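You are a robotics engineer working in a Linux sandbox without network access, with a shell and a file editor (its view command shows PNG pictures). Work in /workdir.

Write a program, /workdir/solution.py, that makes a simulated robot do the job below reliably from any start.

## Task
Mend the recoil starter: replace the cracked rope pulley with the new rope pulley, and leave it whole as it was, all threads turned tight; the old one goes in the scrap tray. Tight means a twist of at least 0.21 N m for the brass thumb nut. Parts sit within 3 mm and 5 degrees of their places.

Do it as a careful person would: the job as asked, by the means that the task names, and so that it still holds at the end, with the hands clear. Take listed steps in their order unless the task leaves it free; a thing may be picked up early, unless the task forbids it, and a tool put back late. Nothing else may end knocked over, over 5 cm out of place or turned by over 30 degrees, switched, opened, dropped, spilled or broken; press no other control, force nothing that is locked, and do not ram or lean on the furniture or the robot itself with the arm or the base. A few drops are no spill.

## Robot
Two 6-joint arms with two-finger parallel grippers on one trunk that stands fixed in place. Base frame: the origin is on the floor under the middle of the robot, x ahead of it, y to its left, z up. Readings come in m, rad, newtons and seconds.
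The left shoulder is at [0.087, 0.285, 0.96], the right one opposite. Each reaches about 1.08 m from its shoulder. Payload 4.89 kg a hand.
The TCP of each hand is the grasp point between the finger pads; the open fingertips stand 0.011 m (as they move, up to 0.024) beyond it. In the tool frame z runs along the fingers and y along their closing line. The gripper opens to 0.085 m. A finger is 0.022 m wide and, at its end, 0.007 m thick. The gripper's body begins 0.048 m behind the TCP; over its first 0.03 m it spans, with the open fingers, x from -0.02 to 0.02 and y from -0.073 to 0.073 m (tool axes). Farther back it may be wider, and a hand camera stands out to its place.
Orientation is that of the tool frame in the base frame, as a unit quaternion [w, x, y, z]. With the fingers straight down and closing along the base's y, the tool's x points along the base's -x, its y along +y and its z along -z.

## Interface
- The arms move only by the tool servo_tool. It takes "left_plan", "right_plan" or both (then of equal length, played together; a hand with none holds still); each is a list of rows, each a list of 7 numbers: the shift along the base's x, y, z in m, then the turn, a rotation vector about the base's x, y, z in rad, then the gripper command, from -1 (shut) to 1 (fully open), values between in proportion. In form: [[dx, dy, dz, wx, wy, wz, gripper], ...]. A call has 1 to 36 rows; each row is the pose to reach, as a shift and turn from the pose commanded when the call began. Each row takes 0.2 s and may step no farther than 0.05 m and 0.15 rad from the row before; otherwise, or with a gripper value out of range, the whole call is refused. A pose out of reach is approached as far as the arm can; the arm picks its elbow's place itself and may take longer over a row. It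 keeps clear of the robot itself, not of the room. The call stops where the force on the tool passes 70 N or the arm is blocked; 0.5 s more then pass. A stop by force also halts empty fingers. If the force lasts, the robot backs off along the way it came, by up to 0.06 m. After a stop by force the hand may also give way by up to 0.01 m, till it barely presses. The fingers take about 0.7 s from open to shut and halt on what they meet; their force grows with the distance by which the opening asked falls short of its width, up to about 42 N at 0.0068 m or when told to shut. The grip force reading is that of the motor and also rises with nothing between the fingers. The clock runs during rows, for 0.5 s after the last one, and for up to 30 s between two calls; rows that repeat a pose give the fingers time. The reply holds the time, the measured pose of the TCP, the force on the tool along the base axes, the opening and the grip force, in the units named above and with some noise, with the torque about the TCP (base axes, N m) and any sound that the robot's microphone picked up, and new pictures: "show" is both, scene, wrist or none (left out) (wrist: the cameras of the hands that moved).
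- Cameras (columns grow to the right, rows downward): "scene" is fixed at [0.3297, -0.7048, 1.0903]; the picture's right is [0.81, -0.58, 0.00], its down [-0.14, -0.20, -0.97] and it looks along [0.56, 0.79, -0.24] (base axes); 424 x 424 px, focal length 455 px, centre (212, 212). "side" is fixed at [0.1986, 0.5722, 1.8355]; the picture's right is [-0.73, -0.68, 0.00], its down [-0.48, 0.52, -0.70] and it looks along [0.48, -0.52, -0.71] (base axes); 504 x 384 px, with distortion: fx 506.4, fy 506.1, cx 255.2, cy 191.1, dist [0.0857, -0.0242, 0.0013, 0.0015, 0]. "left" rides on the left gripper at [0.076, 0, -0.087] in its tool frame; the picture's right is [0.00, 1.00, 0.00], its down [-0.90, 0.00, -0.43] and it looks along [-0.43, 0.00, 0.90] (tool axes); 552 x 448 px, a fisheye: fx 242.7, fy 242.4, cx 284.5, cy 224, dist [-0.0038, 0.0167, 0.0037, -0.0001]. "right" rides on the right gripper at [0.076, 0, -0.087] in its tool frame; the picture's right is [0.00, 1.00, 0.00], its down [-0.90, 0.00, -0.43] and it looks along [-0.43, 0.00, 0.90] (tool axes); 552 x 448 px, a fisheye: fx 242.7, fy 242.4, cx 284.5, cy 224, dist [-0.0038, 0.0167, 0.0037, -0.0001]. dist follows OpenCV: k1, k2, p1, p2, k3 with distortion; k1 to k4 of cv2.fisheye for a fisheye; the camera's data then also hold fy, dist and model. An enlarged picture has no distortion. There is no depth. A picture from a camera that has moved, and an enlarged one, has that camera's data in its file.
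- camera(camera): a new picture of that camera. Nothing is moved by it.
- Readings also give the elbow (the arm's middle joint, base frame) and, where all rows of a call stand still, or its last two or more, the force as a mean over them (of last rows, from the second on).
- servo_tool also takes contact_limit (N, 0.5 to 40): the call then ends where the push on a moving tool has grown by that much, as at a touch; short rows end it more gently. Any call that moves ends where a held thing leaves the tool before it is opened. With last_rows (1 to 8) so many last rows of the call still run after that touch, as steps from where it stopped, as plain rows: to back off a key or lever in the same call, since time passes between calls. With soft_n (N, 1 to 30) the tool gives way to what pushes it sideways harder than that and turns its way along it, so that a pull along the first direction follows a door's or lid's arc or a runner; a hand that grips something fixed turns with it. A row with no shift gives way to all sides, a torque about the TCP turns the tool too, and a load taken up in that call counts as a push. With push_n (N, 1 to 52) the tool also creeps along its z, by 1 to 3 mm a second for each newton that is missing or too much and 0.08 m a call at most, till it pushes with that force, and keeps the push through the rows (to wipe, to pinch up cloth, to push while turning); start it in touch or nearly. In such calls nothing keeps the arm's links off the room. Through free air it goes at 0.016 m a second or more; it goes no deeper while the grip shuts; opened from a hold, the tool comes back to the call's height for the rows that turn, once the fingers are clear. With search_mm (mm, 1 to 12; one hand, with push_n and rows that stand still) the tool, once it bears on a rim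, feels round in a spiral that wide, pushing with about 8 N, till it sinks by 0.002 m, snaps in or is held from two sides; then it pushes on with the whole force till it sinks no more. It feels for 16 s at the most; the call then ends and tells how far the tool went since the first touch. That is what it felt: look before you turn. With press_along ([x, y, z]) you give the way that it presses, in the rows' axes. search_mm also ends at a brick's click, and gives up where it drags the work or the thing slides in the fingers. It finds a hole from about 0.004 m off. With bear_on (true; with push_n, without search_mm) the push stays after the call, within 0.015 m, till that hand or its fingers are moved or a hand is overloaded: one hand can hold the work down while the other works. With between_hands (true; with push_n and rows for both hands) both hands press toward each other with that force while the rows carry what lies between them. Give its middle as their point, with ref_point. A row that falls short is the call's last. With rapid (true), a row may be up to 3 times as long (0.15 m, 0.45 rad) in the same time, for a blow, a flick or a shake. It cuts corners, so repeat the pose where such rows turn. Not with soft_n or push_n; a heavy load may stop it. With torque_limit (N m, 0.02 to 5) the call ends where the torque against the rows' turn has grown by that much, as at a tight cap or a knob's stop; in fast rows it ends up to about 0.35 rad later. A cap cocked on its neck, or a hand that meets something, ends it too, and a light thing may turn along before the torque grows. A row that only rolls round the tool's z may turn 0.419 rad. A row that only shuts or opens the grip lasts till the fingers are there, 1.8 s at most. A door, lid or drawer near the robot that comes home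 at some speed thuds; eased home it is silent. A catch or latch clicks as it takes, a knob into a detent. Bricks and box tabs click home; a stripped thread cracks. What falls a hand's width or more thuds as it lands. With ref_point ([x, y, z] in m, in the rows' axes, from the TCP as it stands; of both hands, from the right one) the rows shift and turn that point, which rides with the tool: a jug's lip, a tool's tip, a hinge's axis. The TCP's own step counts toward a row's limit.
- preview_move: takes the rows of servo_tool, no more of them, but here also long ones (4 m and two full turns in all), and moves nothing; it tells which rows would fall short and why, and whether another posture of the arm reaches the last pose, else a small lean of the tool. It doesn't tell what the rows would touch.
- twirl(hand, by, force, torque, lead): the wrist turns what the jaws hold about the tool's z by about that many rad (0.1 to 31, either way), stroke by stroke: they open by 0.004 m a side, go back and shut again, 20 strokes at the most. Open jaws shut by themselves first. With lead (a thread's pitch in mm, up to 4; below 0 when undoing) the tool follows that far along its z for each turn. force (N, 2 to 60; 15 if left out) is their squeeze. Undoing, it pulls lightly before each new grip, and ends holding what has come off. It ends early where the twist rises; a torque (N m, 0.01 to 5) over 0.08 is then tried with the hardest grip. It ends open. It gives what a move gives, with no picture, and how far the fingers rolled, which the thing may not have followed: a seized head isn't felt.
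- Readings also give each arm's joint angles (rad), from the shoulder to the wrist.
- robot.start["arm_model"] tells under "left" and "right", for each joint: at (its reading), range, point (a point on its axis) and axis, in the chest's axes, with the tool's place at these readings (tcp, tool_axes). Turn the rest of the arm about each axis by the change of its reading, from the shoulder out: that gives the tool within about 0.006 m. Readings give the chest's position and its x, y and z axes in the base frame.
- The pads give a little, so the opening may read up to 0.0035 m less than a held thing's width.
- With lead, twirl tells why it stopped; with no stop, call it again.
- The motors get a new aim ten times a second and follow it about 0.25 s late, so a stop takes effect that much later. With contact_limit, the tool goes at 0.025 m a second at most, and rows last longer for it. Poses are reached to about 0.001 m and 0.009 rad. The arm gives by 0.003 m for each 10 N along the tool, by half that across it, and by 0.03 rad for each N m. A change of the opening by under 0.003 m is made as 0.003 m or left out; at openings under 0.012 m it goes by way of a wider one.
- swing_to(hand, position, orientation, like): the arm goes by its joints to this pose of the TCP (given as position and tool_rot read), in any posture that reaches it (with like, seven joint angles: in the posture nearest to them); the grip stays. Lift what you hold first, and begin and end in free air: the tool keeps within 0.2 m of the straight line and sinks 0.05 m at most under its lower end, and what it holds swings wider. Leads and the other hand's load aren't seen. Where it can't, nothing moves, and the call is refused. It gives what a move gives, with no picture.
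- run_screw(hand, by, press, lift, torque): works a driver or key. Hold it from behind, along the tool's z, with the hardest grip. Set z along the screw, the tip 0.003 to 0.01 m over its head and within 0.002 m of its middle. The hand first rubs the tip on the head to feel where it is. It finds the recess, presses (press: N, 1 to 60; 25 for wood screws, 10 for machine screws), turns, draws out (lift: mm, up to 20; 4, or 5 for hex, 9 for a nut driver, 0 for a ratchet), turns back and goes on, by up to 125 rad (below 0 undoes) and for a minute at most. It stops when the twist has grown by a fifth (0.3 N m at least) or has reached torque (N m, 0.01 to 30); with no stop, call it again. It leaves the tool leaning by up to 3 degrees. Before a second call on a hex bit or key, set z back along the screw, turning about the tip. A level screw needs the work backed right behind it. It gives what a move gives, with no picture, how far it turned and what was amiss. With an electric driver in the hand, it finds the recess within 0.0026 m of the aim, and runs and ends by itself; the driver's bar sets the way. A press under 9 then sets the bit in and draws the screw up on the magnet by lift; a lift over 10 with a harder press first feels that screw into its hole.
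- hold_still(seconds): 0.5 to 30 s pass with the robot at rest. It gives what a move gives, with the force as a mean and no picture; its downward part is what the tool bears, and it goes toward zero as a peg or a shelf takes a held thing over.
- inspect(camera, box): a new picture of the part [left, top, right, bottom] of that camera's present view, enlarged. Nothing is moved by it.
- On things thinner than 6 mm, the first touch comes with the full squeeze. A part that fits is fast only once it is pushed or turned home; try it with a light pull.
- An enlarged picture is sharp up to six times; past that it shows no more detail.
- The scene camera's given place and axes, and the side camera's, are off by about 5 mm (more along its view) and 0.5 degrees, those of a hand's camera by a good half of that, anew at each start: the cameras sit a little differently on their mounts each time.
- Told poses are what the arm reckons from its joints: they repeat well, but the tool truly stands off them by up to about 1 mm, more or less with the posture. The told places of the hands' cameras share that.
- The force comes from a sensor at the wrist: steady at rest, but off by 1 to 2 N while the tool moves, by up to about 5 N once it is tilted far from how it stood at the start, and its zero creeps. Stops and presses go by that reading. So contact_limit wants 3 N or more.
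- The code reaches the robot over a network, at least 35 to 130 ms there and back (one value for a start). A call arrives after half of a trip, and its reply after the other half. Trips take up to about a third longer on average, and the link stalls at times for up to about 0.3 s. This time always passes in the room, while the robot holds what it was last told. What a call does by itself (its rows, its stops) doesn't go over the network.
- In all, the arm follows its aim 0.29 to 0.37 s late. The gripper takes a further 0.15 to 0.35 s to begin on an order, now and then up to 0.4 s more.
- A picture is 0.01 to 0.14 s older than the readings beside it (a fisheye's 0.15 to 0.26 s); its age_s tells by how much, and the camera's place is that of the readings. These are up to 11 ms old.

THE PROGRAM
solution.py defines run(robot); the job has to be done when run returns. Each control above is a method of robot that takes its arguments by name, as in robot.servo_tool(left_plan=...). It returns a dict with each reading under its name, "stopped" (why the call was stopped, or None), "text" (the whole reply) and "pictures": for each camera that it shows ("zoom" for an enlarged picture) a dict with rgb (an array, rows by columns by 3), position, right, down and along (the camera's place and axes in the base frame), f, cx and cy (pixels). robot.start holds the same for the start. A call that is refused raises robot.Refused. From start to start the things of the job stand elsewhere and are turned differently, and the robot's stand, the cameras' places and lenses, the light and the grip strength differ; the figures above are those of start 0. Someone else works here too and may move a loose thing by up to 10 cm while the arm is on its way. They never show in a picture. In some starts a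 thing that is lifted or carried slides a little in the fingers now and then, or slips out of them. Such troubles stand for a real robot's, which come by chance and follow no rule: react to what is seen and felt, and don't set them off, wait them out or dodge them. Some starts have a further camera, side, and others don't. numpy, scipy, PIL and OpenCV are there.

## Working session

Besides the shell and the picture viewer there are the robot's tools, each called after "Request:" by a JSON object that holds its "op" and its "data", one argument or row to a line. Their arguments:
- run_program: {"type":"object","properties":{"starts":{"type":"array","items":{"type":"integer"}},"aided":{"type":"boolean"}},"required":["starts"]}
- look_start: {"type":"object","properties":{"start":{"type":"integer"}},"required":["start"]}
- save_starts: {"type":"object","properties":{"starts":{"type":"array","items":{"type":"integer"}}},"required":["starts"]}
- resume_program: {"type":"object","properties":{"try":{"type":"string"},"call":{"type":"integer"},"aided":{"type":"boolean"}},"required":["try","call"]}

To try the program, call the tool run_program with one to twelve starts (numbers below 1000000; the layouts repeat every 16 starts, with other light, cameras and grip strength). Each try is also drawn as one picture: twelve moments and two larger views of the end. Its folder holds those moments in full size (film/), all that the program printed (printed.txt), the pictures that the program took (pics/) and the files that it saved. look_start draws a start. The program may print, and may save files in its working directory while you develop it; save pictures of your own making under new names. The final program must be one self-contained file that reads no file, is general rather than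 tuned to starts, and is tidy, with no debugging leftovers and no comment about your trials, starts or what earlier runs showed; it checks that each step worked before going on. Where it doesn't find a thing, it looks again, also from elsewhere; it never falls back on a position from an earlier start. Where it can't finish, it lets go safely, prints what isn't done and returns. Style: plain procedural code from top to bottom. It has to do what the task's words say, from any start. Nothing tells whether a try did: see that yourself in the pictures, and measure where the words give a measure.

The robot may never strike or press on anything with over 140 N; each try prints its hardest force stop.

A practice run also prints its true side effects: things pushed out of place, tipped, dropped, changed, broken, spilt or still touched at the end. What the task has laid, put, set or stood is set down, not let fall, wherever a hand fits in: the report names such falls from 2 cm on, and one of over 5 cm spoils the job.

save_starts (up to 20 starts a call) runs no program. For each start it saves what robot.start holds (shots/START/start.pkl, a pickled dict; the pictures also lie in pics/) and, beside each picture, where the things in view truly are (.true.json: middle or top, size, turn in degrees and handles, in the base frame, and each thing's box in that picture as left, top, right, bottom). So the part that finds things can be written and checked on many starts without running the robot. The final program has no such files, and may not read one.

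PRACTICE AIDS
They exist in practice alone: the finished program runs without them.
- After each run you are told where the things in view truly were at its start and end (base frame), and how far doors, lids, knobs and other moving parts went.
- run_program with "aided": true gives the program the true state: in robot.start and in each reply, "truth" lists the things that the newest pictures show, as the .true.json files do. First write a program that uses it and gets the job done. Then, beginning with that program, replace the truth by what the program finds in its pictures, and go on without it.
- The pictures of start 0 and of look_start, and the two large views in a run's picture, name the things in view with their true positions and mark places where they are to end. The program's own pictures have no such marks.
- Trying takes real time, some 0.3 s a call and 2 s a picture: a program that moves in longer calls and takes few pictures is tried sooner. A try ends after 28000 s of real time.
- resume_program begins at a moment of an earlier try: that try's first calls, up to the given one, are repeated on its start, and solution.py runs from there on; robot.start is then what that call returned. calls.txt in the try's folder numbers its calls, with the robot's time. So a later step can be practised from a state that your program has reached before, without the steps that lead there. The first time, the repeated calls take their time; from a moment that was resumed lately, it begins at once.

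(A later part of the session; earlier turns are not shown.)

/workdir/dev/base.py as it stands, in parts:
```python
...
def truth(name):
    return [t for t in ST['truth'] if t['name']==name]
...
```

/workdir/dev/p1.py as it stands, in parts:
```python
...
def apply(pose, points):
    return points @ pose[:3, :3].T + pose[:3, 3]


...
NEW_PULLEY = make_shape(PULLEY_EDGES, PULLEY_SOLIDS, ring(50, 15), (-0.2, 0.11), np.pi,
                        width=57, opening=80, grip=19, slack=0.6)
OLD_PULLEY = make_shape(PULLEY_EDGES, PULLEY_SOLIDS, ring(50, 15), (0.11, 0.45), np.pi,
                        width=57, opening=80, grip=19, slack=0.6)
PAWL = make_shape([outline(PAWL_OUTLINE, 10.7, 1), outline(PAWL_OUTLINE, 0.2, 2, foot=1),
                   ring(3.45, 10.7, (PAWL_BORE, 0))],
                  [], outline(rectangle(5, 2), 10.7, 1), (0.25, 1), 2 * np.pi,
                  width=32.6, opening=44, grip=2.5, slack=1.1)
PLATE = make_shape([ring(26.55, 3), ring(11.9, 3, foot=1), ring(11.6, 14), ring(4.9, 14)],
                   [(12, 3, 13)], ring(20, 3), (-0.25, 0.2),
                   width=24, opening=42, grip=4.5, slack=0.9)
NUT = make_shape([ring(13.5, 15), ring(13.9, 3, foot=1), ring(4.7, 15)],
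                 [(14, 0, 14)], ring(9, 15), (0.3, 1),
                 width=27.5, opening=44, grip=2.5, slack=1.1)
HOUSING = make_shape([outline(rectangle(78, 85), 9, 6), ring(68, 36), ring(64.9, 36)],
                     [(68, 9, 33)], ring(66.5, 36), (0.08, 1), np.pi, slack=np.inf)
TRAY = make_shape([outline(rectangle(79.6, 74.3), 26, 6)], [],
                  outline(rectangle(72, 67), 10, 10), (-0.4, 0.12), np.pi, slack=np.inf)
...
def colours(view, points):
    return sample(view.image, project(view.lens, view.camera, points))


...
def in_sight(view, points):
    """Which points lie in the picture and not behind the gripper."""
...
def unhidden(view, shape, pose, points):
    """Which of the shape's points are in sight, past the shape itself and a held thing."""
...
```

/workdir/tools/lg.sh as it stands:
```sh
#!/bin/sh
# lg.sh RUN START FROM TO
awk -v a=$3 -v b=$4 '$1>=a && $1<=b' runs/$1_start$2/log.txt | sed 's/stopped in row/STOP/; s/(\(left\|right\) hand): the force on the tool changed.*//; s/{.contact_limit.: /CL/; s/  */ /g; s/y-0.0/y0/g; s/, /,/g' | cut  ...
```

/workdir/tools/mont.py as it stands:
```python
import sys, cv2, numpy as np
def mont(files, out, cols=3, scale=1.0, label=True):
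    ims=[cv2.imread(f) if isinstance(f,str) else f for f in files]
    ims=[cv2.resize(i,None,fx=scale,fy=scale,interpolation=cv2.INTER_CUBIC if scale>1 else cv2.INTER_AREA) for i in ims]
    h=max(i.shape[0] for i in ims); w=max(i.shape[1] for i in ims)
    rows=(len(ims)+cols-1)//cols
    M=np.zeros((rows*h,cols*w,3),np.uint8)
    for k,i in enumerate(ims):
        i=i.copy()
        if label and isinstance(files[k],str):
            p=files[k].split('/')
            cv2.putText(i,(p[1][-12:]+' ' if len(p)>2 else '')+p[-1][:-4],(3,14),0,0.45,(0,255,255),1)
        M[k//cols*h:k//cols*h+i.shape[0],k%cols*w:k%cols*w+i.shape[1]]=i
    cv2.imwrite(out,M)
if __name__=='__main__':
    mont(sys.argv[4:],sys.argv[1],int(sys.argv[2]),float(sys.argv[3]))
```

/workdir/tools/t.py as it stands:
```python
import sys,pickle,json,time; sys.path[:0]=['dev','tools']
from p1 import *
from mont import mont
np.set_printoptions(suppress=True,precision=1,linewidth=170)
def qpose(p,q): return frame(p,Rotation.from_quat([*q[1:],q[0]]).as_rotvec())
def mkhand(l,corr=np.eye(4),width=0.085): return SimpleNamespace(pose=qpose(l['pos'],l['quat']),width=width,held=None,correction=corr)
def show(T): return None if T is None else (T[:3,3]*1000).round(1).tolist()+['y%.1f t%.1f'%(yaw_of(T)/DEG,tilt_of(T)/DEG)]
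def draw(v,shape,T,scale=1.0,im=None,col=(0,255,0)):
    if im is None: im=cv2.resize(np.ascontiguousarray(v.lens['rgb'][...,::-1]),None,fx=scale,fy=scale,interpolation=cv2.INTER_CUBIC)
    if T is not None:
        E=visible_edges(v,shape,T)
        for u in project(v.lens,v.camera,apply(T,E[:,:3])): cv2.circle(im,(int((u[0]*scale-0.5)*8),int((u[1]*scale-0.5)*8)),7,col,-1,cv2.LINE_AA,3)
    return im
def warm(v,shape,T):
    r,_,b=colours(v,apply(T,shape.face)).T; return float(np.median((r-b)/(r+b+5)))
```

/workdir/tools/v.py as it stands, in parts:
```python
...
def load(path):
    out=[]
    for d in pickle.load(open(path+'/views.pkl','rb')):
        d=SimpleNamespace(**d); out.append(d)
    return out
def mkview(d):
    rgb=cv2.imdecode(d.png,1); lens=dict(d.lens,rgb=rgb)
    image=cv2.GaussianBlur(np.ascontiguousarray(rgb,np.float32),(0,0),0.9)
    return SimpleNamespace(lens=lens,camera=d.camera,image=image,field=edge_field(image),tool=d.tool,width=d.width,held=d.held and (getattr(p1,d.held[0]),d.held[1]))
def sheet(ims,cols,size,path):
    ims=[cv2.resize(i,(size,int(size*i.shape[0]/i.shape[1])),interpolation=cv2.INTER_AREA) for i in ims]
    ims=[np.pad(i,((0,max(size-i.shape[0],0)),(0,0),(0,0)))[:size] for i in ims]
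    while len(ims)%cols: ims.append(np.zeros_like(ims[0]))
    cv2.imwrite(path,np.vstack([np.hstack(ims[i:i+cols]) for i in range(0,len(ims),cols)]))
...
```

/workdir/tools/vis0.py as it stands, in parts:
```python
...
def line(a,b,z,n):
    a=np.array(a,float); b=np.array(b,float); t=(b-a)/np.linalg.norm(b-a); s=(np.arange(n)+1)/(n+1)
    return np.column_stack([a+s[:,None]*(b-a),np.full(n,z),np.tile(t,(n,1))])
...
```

```bash
cd /workdir && cat tools/v.py tools/vv.py; grep "^164 \|^163 " runs/020_start13/log.txt; sed -n 160,168p runs/020_start13/calls.txt | cut -c1-300
```

```text
import sys; sys.path[:0]=['dev','tools']
from t import *
import p1
def load(path):
    out=[]
    for d in pickle.load(open(path+'/views.pkl','rb')):
        d=SimpleNamespace(**d); out.append(d)
    return out
def mkview(d):
    rgb=cv2.imdecode(d.png,1); lens=dict(d.lens,rgb=rgb)
    image=cv2.GaussianBlur(np.ascontiguousarray(rgb,np.float32),(0,0),0.9)
    return SimpleNamespace(lens=lens,camera=d.camera,image=image,field=edge_field(image),tool=d.tool,width=d.width,held=d.held and (getattr(p1,d.held[0]),d.held[1]))
def sheet(ims,cols,size,path):
    ims=[cv2.resize(i,(size,int(size*i.shape[0]/i.shape[1])),interpolation=cv2.INTER_AREA) for i in ims]
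    ims=[np.pad(i,((0,max(size-i.shape[0],0)),(0,0),(0,0)))[:size] for i in ims]
    while len(ims)%cols: ims.append(np.zeros_like(ims[0]))
    cv2.imwrite(path,np.vstack([np.hstack(ims[i:i+cols]) for i in range(0,len(ims),cols)]))
def tp(t): return None if not t else '(%.0f %.0f %.0f y%.0f t%.0f)'%(t['centre'][0]*1000,t['centre'][1]*1000,t['foot_top_z'][0]*1000,t['yaw'],t['tilt'])
if __name__=='__main__':
    D=load(sys.argv[1]); ns=set(map(int,sys.argv[2].split(','))); ims=[]
    for d in D:
        if d.n in ns:
            v=mkview(d); sh=getattr(p1,d.shape); s=500/v.image.shape[1]
            im=draw(v,sh,d.pose if d.pose is not None else d.guess,s,col=(0,255,0) if d.pose is not None else (0,0,255))
            cv2.putText(im,'%d %s'%(d.n,d.shape),(5,18),0,0.55,(255,255,0),1); ims.append(im)
            print(d.n,d.shape,v.image.shape,show(d.pose),tp(d.truth))
    sheet(ims,min(len(ims),3),500,'/tmp/v.png')
import sys; sys.path[:0]=['dev','tools']
from v import *
ims=[]
for a in sys.argv[2:]:
    s,ns=a.split(':'); D=load('runs/%s_start%s'%(sys.argv[1],s))
    for n in map(int,ns.split(',')):
        for d in [d for d in D if d.n==n][:1]:
            v=mkview(d); sh=getattr(p1,d.shape); sc=500/v.image.shape[1]
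            im=draw(v,sh,d.pose if d.pose is not None else d.guess,sc,col=(0,255,0) if d.pose is not None else (0,0,255))
            cv2.putText(im,'s%s %d %s'%(s,d.n,d.shape),(5,18),0,0.55,(255,255,0),1); ims.append(im)
sheet(ims,min(len(ims),3),500,'/tmp/v.png')
163  280.8   . l (864.7 -9.3 797.6 y0.0 t2.0) w56.0 F [-0.5, 0.2, -0.1] Tz 0.02 j0.35 {'contact_limit': 3.0}  
164  282.4   . l (864.4 -9.3 794.0 y0.0 t2.0) w56.0 F [0.0, 0.7, 0.8] Tz 0.02 j0.35 {'contact_limit': 3.0} stopped in row 5 (left hand): the force on the tool changed by as much as was asked; the commanded pose now li 
164  282.4  > free_hands 
164  282.4   > park  left
164  282.4    > carry  left 
160 278.3 s servo_tool
161 278.3 s camera
162 278.6 s inspect
163 280.8 s servo_tool
164 282.4 s servo_tool
165 283.8 s servo_tool
166 287.8 s servo_tool
167 290.8 s servo_tool
168 290.9 s inspect
```

```bash
cd /workdir && export OMP_NUM_THREADS=1 && tools/lg.sh 020 5 148 162 150 | grep locate; ls runs/020_start5/pics | tail -30 | tr '\n' ' '; python3 - <<'E'
import sys; sys.path[:0]=['dev','tools']
from v import *
D=load('runs/020_start5')
ims=[]
for d in D:
    if d.n in (113,116,127,130,154,157):
        ims.append(cv2.imdecode(d.png,1)[...,::-1].copy()); print(d.n, ims[-1].shape)
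sheet(ims,3,520,'/tmp/v.png')
E
```

```text
151 267.5 locate PAWL guess (915.6 227.4 797.8 y28.5 t0.0) -> None s0.00 true (806 286 744 y166 t90)
155 274.0 locate PAWL guess (915.6 227.4 797.8 y28.5 t0.0) -> (829.4 252.1 811.1 y74.7 t13.2) s0.59 true (806 286 744 y166 t90)
157 277.3 locate PAWL guess (829.4 252.1 811.1 y74.7 t0.0) -> (817.3 257.2 814.0 y74.4 t14.6) s0.46 true (806 286 744 y166 t90)
160 282.5 locate PAWL guess (817.3 257.2 814.0 y74.4 t14.6) -> None s0.00 true (806 286 744 y166 t90)
179_zoom.json 179_zoom.png 183_zoom.json 183_zoom.png 188_zoom.json 188_zoom.png 190_zoom.json 190_zoom.png 193_zoom.json 193_zoom.png 199_zoom.json 199_zoom.png 202_zoom.json 202_zoom.png 207_zoom.json 207_zoom.png 211_zoom.json 211_zoom.png 216_zoom.json 216_zoom.png 219_zoom.json 219_zoom.png 225_zoom.json 225_zoom.png 228_zoom.json 228_zoom.png 233_zoom.json 233_zoom.png 236_zoom.json 236_zoom.png 113 (552, 552, 3)
116 (552, 552, 3)
127 (552, 552, 3)
130 (552, 552, 3)
157 (552, 552, 3)
```

View /tmp/v.png

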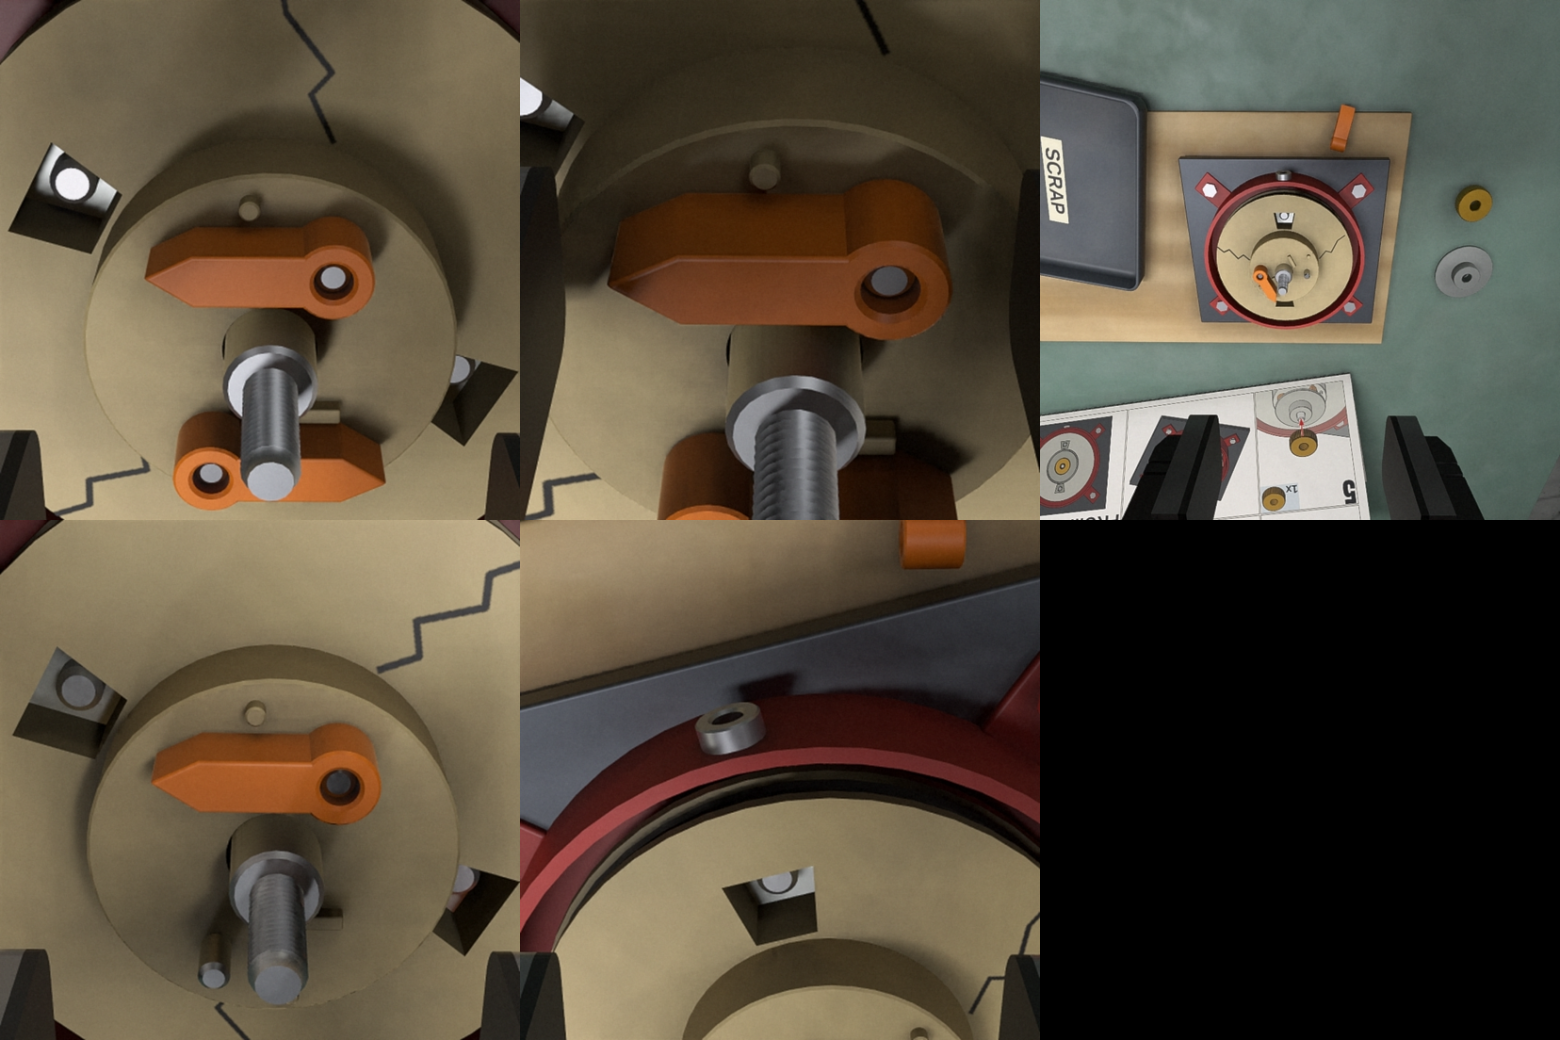

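```bash
cd /workdir && export OMP_NUM_THREADS=1 && cat dev/t.py tools/t.py 2>/dev/null | head -60; cat > tools/col.py <<'E'
import sys; sys.path[:0]=['dev','tools']
from v import *
import glob
from multiprocessing import Pool
def one(path):
    out=[]
    for d in load(path):
        if d.pose is None or not d.truth: continue
        if np.hypot(*(d.pose[:2,3]-d.truth['centre'][:2]))>0.006 or d.truth['tilt']>5: continue
        v=mkview(d); sh=getattr(p1,d.shape)
        face=sh.face[unhidden(v,sh,d.pose,sh.face)]
        if len(face)==0: continue
        c=np.median(colours(v,apply(d.pose,face)).reshape(-1,3),axis=0)
        out.append((path,d.shape,d.n,*c))
        if d.shape=='HOUSING':
            for nm,pts in (('BOARD',np.array([[-.088,0.0,0],[0.088,0.0,0],[0.03,0.095,0],[-0.03,0.095,0]])),):
                P=apply(d.pose,pts); P=P[in_sight(v,P)]
                if len(P): out.append((path,nm,d.n,*np.median(colours(v,P).reshape(-1,3),axis=0)))
    return out
if __name__=='__main__':
    paths=[p for r in sys.argv[1:] for p in glob.glob('runs/%s_start*'%r)]
    R=sum(Pool(8).map(one,paths),[])
    pickle.dump(R,open('/tmp/col.pkl','wb'))
    for s in sorted({r[1] for r in R}):
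        C=np.array([r[3:] for r in R if r[1]==s]); r,g,b=C.T
        q=lambda x:np.round(np.percentile(x,[0,2,50,98,100]),2)
        print('%-11s n%4d'%(s,len(C)),'rg',q((r-g)/(r+g+5)),'gb',q((g-b)/(g+b+5)),'rb',q((r-b)/(r+b+5)),'sum',q(C.sum(1)/3).astype(int))
E
nproc; python3 tools/col.py 019 020
```

```text
import sys,pickle,json,time; sys.path[:0]=['dev','tools']
from p1 import *
from mont import mont
np.set_printoptions(suppress=True,precision=1,linewidth=170)
def qpose(p,q): return frame(p,Rotation.from_quat([*q[1:],q[0]]).as_rotvec())
def mkhand(l,corr=np.eye(4),width=0.085): return SimpleNamespace(pose=qpose(l['pos'],l['quat']),width=width,held=None,correction=corr)
def show(T): return None if T is None else (T[:3,3]*1000).round(1).tolist()+['y%.1f t%.1f'%(yaw_of(T)/DEG,tilt_of(T)/DEG)]
def draw(v,shape,T,scale=1.0,im=None,col=(0,255,0)):
    if im is None: im=cv2.resize(np.ascontiguousarray(v.lens['rgb'][...,::-1]),None,fx=scale,fy=scale,interpolation=cv2.INTER_CUBIC)
    if T is not None:
        E=visible_edges(v,shape,T)
        for u in project(v.lens,v.camera,apply(T,E[:,:3])): cv2.circle(im,(int((u[0]*scale-0.5)*8),int((u[1]*scale-0.5)*8)),7,col,-1,cv2.LINE_AA,3)
    return im
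def warm(v,shape,T):
    r,_,b=colours(v,apply(T,shape.face)).T; return float(np.median((r-b)/(r+b+5)))
1
BOARD       n 205 rg [0.  0.  0.1 0.3 0.3] gb [0.  0.  0.1 0.2 0.2] rb [0.1 0.2 0.2 0.4 0.4] sum [ 58  70  91 115 127]
HOUSING     n 205 rg [0.2 0.3 0.4 0.4 0.4] gb [-0.  -0.   0.   0.1  0.1] rb [0.2 0.3 0.4 0.5 0.5] sum [ 70  73  90 116 128]
NEW_PULLEY  n 250 rg [-0. -0.  0.  0.  0.] gb [-0.  -0.   0.   0.1  0.1] rb [-0.1 -0.1  0.   0.1  0.1] sum [132 140 175 254 254]
NUT         n 148 rg [0.1 0.1 0.2 0.3 0.3] gb [0.4 0.5 0.6 0.7 0.7] rb [0.5 0.6 0.7 0.8 0.8] sum [ 5  8 31 67 94]
OLD_PULLEY  n 101 rg [0.  0.  0.1 0.1 0.1] gb [0.1 0.1 0.1 0.2 0.2] rb [0.1 0.1 0.2 0.3 0.3] sum [ 78  85 119 143 156]
PAWL        n 299 rg [0.2 0.2 0.3 0.4 0.4] gb [0.1 0.2 0.4 0.7 0.8] rb [0.3 0.4 0.6 0.9 0.9] sum [ 13  16  68 117 148]
PLATE       n 140 rg [-0.1 -0.1 -0.   0.   0.1] gb [-0.  -0.   0.   0.1  0.1] rb [-0.1 -0.1  0.   0.1  0.2] sum [ 20  26  90 119 127]
STARTER     n 104 rg [0.2 0.3 0.4 0.4 0.4] gb [-0.  -0.   0.   0.1  0.1] rb [0.2 0.3 0.4 0.5 0.5] sum [ 65  70  89 125 133]
TRAY        n  52 rg [-0.1 -0.1 -0.   0.   0. ] gb [-0.1 -0.1 -0.   0.   0.1] rb [-0.1 -0.1 -0.   0.1  0.1] sum [ 35  37  54 114 121]
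```

```bash
cd /workdir && export OMP_NUM_THREADS=1 && python3 - <<'E'
import pickle,numpy as np,cv2
R=pickle.load(open('/tmp/col.pkl','rb'))
im=np.full((900,900,3),255,np.uint8)
cols=dict(BOARD=(0,140,200),HOUSING=(0,0,160),NEW_PULLEY=(160,160,160),NUT=(0,200,200),OLD_PULLEY=(0,120,0),PAWL=(0,100,255),PLATE=(200,0,0),TRAY=(0,0,0))
for v in np.arange(-0.1,0.81,0.1):
    p=int((v+0.15)*900); cv2.line(im,(p,0),(p,900),(230,230,230)); cv2.line(im,(0,900-p),(900,900-p),(230,230,230)); cv2.putText(im,'%.1f'%v,(p,895),0,0.4,(0,0,0)); cv2.putText(im,'%.1f'%v,(0,900-p),0,0.4,(0,0,0))
for _,s,n,r,g,b in R:
    if s in cols: cv2.circle(im,(int(((r-g)/(r+g+5)+0.15)*900),900-int(((g-b)/(g+b+5)+0.15)*900)),3,cols[s],-1)
for i,(s,c) in enumerate(cols.items()): cv2.putText(im,s,(700,30+20*i),0,0.6,c,2)
cv2.imwrite('/tmp/c.png',im)
for s in cols:
    C=np.array([r[3:] for r in R if r[1]==s]); r,g,b=C.T
    q=lambda x:' '.join('%.2f'%v for v in np.percentile(x,[0,2,50,98,100]))
    print('%-11s'%s,'rg',q((r-g)/(r+g+5)),'| gb',q((g-b)/(g+b+5)))
E
```

```text
BOARD       rg 0.03 0.04 0.09 0.26 0.32 | gb 0.02 0.03 0.15 0.20 0.20
HOUSING     rg 0.24 0.26 0.36 0.41 0.44 | gb -0.02 -0.01 0.04 0.09 0.10
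NEW_PULLEY  rg -0.04 -0.04 0.00 0.04 0.04 | gb -0.02 -0.02 0.01 0.05 0.06
NUT         rg 0.09 0.09 0.16 0.28 0.30 | gb 0.44 0.49 0.61 0.69 0.69
OLD_PULLEY  rg 0.01 0.01 0.05 0.10 0.10 | gb 0.10 0.11 0.15 0.20 0.20
PAWL        rg 0.19 0.24 0.31 0.39 0.42 | gb 0.15 0.21 0.41 0.72 0.75
PLATE       rg -0.05 -0.05 -0.00 0.04 0.06 | gb -0.02 -0.02 0.02 0.09 0.12
TRAY        rg -0.06 -0.06 -0.01 0.03 0.03 | gb -0.05 -0.05 -0.02 0.04 0.05
```

View /tmp/c.png

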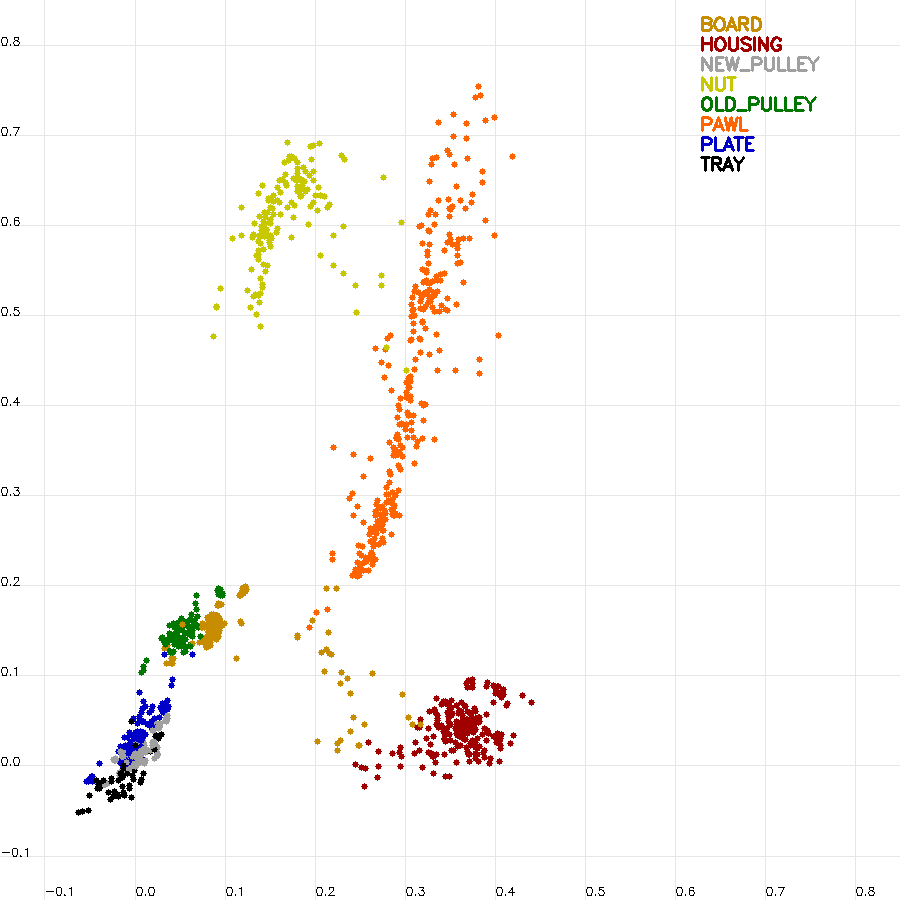

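```bash
cd /workdir && cp dev/p1.py dev/p1_v2.py && cp dev/p2.py dev/p2_v2.py && cat > solution.py <<'E'
import numpy as np
def run(robot):
    g=(0.057-0.008)/0.0425-1
    def go(dz,n,**k):
        r=robot.servo_tool(left_plan=[[0,0,dz*min(i/n,1),0,0,0,g] for i in range(1,n+3)],**k)
        print(np.round(np.array(r['left_position'])*1000,1),r['left_force'],r['left_ft_torque'],(r['stopped'] or '')[:60])
    go(-0.016,9,contact_limit=3)
    go(-0.008,5,contact_limit=3)
    go(0.012,3)
    go(-0.016,9,contact_limit=3)
    go(0.012,3)
    go(-0.016,9,contact_limit=4)
E
```

```text
(no output)
```

Request:
{"op": "resume_program", "data": {
  "try": "020_start13",
  "call": 163
}}

```text
start 13: the program ran to its end; ended at 292 s after 6 calls; force stops 0; side effects: rs worn is still touched; picture: runs/021_start13/film.png
truly, at the start (base frame, m): new rope pulley middle [0.798, -0.243, 0.766], turned -92.0 degrees; pawl middle [0.864, 0.176, 0.802], turned 28.0 degrees; pawl middle [0.846, 0.204, 0.802], turned -152.0 degrees; friction plate middle [0.855, 0.19, 0.816], turned -90.0 degrees; brass thumb nut middle [0.855, 0.19, 0.83], turned -90.0 degrees; cracked rope pulley middle [0.855, 0.19, 0.786], turned -90.0 degrees; scrap top [0.866, -0.008, 0.75], turned 99.0 degrees; starter housing middle [0.855, 0.19, 0.789], turned -90.0 degrees; starter board middle [0.855, -0.01, 0.743], turned -90.0 degrees; scrap tray middle [0.866, -0.008, 0.759], turned 99.0 degrees
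truly, at the end (base frame, m): new rope pulley middle [0.798, -0.244, 0.766], turned -92.0 degrees; pawl middle [0.779, 0.412, 0.745], turned -90.0 degrees; pawl middle [0.741, 0.348, 0.745], turned -90.0 degrees; friction plate middle [0.883, 0.363, 0.747], turned -90.0 degrees; brass thumb nut middle [0.815, 0.351, 0.747], turned -105.0 degrees; cracked rope pulley middle [0.865, -0.009, 0.77], turned -75.0 degrees; scrap top [0.866, -0.009, 0.75], turned 99.0 degrees; scrap tray middle [0.866, -0.009, 0.759], turned 99.0 degrees; starter board middle [0.855, -0.011, 0.743], turned -90.0 degrees; starter housing middle [0.855, 0.189, 0.789], turned -90.0 degrees; brown carton right top flap middle [0.925, 0.025, 0.549], turned to -0.0 degrees (shut 90.0, open 0.0); brown carton back top flap middle [0.96, 0.021, 0.556], turned to 0.0 degrees (shut 90.0, open 0.0); brown carton right wall middle [0.925, 0.11, 0.549], turned to 2.0 degrees (shut 90.0, open 0.0); brown carton back wall middle [0.96, 0.11, 0.556], turned to 178.0 degrees (shut 90.0, open 0.0); recoil starter leaflet middle [1.131, 0.105, 0.873], turned -103.0 degrees; spark plug box middle [0.85, -0.2, 0.564], turned -90.0 degrees
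truly, parts that move: brown carton right bottom flap turns from 90 (shut) to 0 (open) degrees: -0 at the start, -0 to -0 on the way, -0 at the end; brown carton back bottom flap turns from 90 (shut) to 0 (open) degrees: 0 at the start, 0 to 0 on the way, 0 at the end; brown carton right wall turns from 90 (shut) to 0 (open) degrees: 2 at the start, 2 to 2 on the way, 2 at the end; brown carton back wall turns from 90 (shut) to 0 (open) degrees: 178 at the start, 178 to 178 on the way, 178 at the end; brown carton right top flap turns from 90 (shut) to 0 (open) degrees: -0 at the start, -0 to -0 on the way, -0 at the end; brown carton back top flap turns from 90 (shut) to 0 (open) degrees: 0 at the start, 0 to 0 on the way, 0 at the end
[864.5  -9.3 794. ] [0.0, 0.7, 0.8] [-0.12, -0.09, 0.02] stopped in row 5 (left hand): the force on the tool changed 
[864.4  -9.3 794. ] [-0.6, 0.9, 1.6] [-0.14, -0.06, -0.01] stopped in row 3 (left hand): the force on the tool changed 
[864.6  -9.1 805.7] [-0.2, 0.8, -0.9] [-0.11, -0.03, -0.01] 
[864.3  -9.3 793.9] [-0.6, -0.1, 2.4] [-0.07, 0.15, -0.01] stopped in row 9 (left hand): the force on the tool changed 
[864.5  -9.4 806.1] [0.1, 0.8, -1.2] [-0.11, 0.04, -0.02] 
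[864.7  -9.3 794.1] [0.2, 0.0, 1.5] [-0.06, 0.02, -0.01] stopped in row 10 (left hand): the force on the tool changed
```

```bash
cd /workdir && export OMP_NUM_THREADS=1 && grep "slipped" -B3 runs/019_start3/log.txt | head -5 | cut -c1-150;  grep "locate NUT" runs/019_start3/log.txt | cut -c1-150 | head -12; python3 - <<'E'
import sys; sys.path[:0]=['dev','tools']
from v import *
D=[d for d in load('runs/019_start3') if d.shape=='NUT' and d.truth and d.truth['tilt']>45]
print(D[0].truth)
ims=[cv2.imdecode(d.png,1)[...,::-1].copy() for d in D[:6]]
sheet(ims,3,450,'/tmp/v.png')
E
```

```text
 79  153.5   . l (854.8 189.3 864.7 y158.2 t0.2) w27.3 F [0.3, 1.2, 0.2] Tz -0.03 j2.88   
 80  155.6   . l (855.0 189.4 865.0 y0.2 t0.4) w27.3 F [0.9, 0.8, -0.1] Tz -0.03 j0.12   
 81  157.7   . l (855.1 358.9 864.5 y-0.2 t0.4) w19.9 F [1.4, 0.3, 0.4] Tz -0.01 j-0.10  stopped in row 7 (left hand): the held thing left the tool; t
 81  157.7   ! TROUBLE park it slipped out of the fingers
 33   50.2   locate NUT guess (855.1 188.9 823.0 y-0.1 t0.0) -> (855.0 188.8 823.0 y-0.1 t0.0) s0.83 true (855 190 823 y-90 t0)
 36   55.0   locate NUT guess (855.0 188.8 823.0 y-0.1 t0.0) -> (854.9 188.6 823.0 y-0.1 t0.0) s0.75 true (855 190 823 y-90 t0)
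 86  163.6   locate NUT guess (855.2 359.0 837.7 y171.4 t0.1) -> None s0.00 true (835 311 738 y12 t90)
 89  167.9    locate NUT guess (855.2 359.0 837.7 y171.4 t0.0) -> (802.5 316.0 824.5 y171.4 t0.0) s0.55 true (835 311 738 y12 t90)
 91  170.9   locate NUT guess (802.5 316.0 824.5 y171.4 t0.0) -> None s0.00 true (835 311 738 y12 t90)
 94  175.3    locate NUT guess (802.5 316.0 824.5 y171.4 t0.0) -> None s0.00 true (835 311 738 y12 t90)
 96  177.9    locate NUT guess (802.5 436.0 824.5 y171.4 t0.0) -> (799.9 328.7 812.2 y171.5 t14.0) s0.50 true (835 311 738 y12 t90)
 98  181.1   locate NUT guess (799.9 328.7 812.2 y171.5 t0.0) -> None s0.00 true (835 311 738 y12 t90)
101  185.5    locate NUT guess (799.9 328.7 812.2 y171.5 t0.0) -> None s0.00 true (835 311 738 y12 t90)
103  188.2    locate NUT guess (799.9 448.7 812.2 y171.5 t0.0) -> (812.8 325.1 787.3 y172.0 t14.7) s0.51 true (835 311 738 y12 t90)
105  191.4   locate NUT guess (812.8 325.1 787.3 y172.0 t0.0) -> None s0.00 true (835 311 738 y12 t90)
108  195.9    locate NUT guess (812.8 325.1 787.3 y172.0 t0.0) -> (807.0 308.3 796.5 y172.0 t14.0) s0.59 true (835 311 738 y12 t90)
{'name': 'brass thumb nut', 'centre': [0.835, 0.311, 0.754], 'size': [0.028, 0.028, 0.015], 'yaw': 12.0, 'tilt': 90, 'foot_top_z': [0.738, 0.77]}
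```

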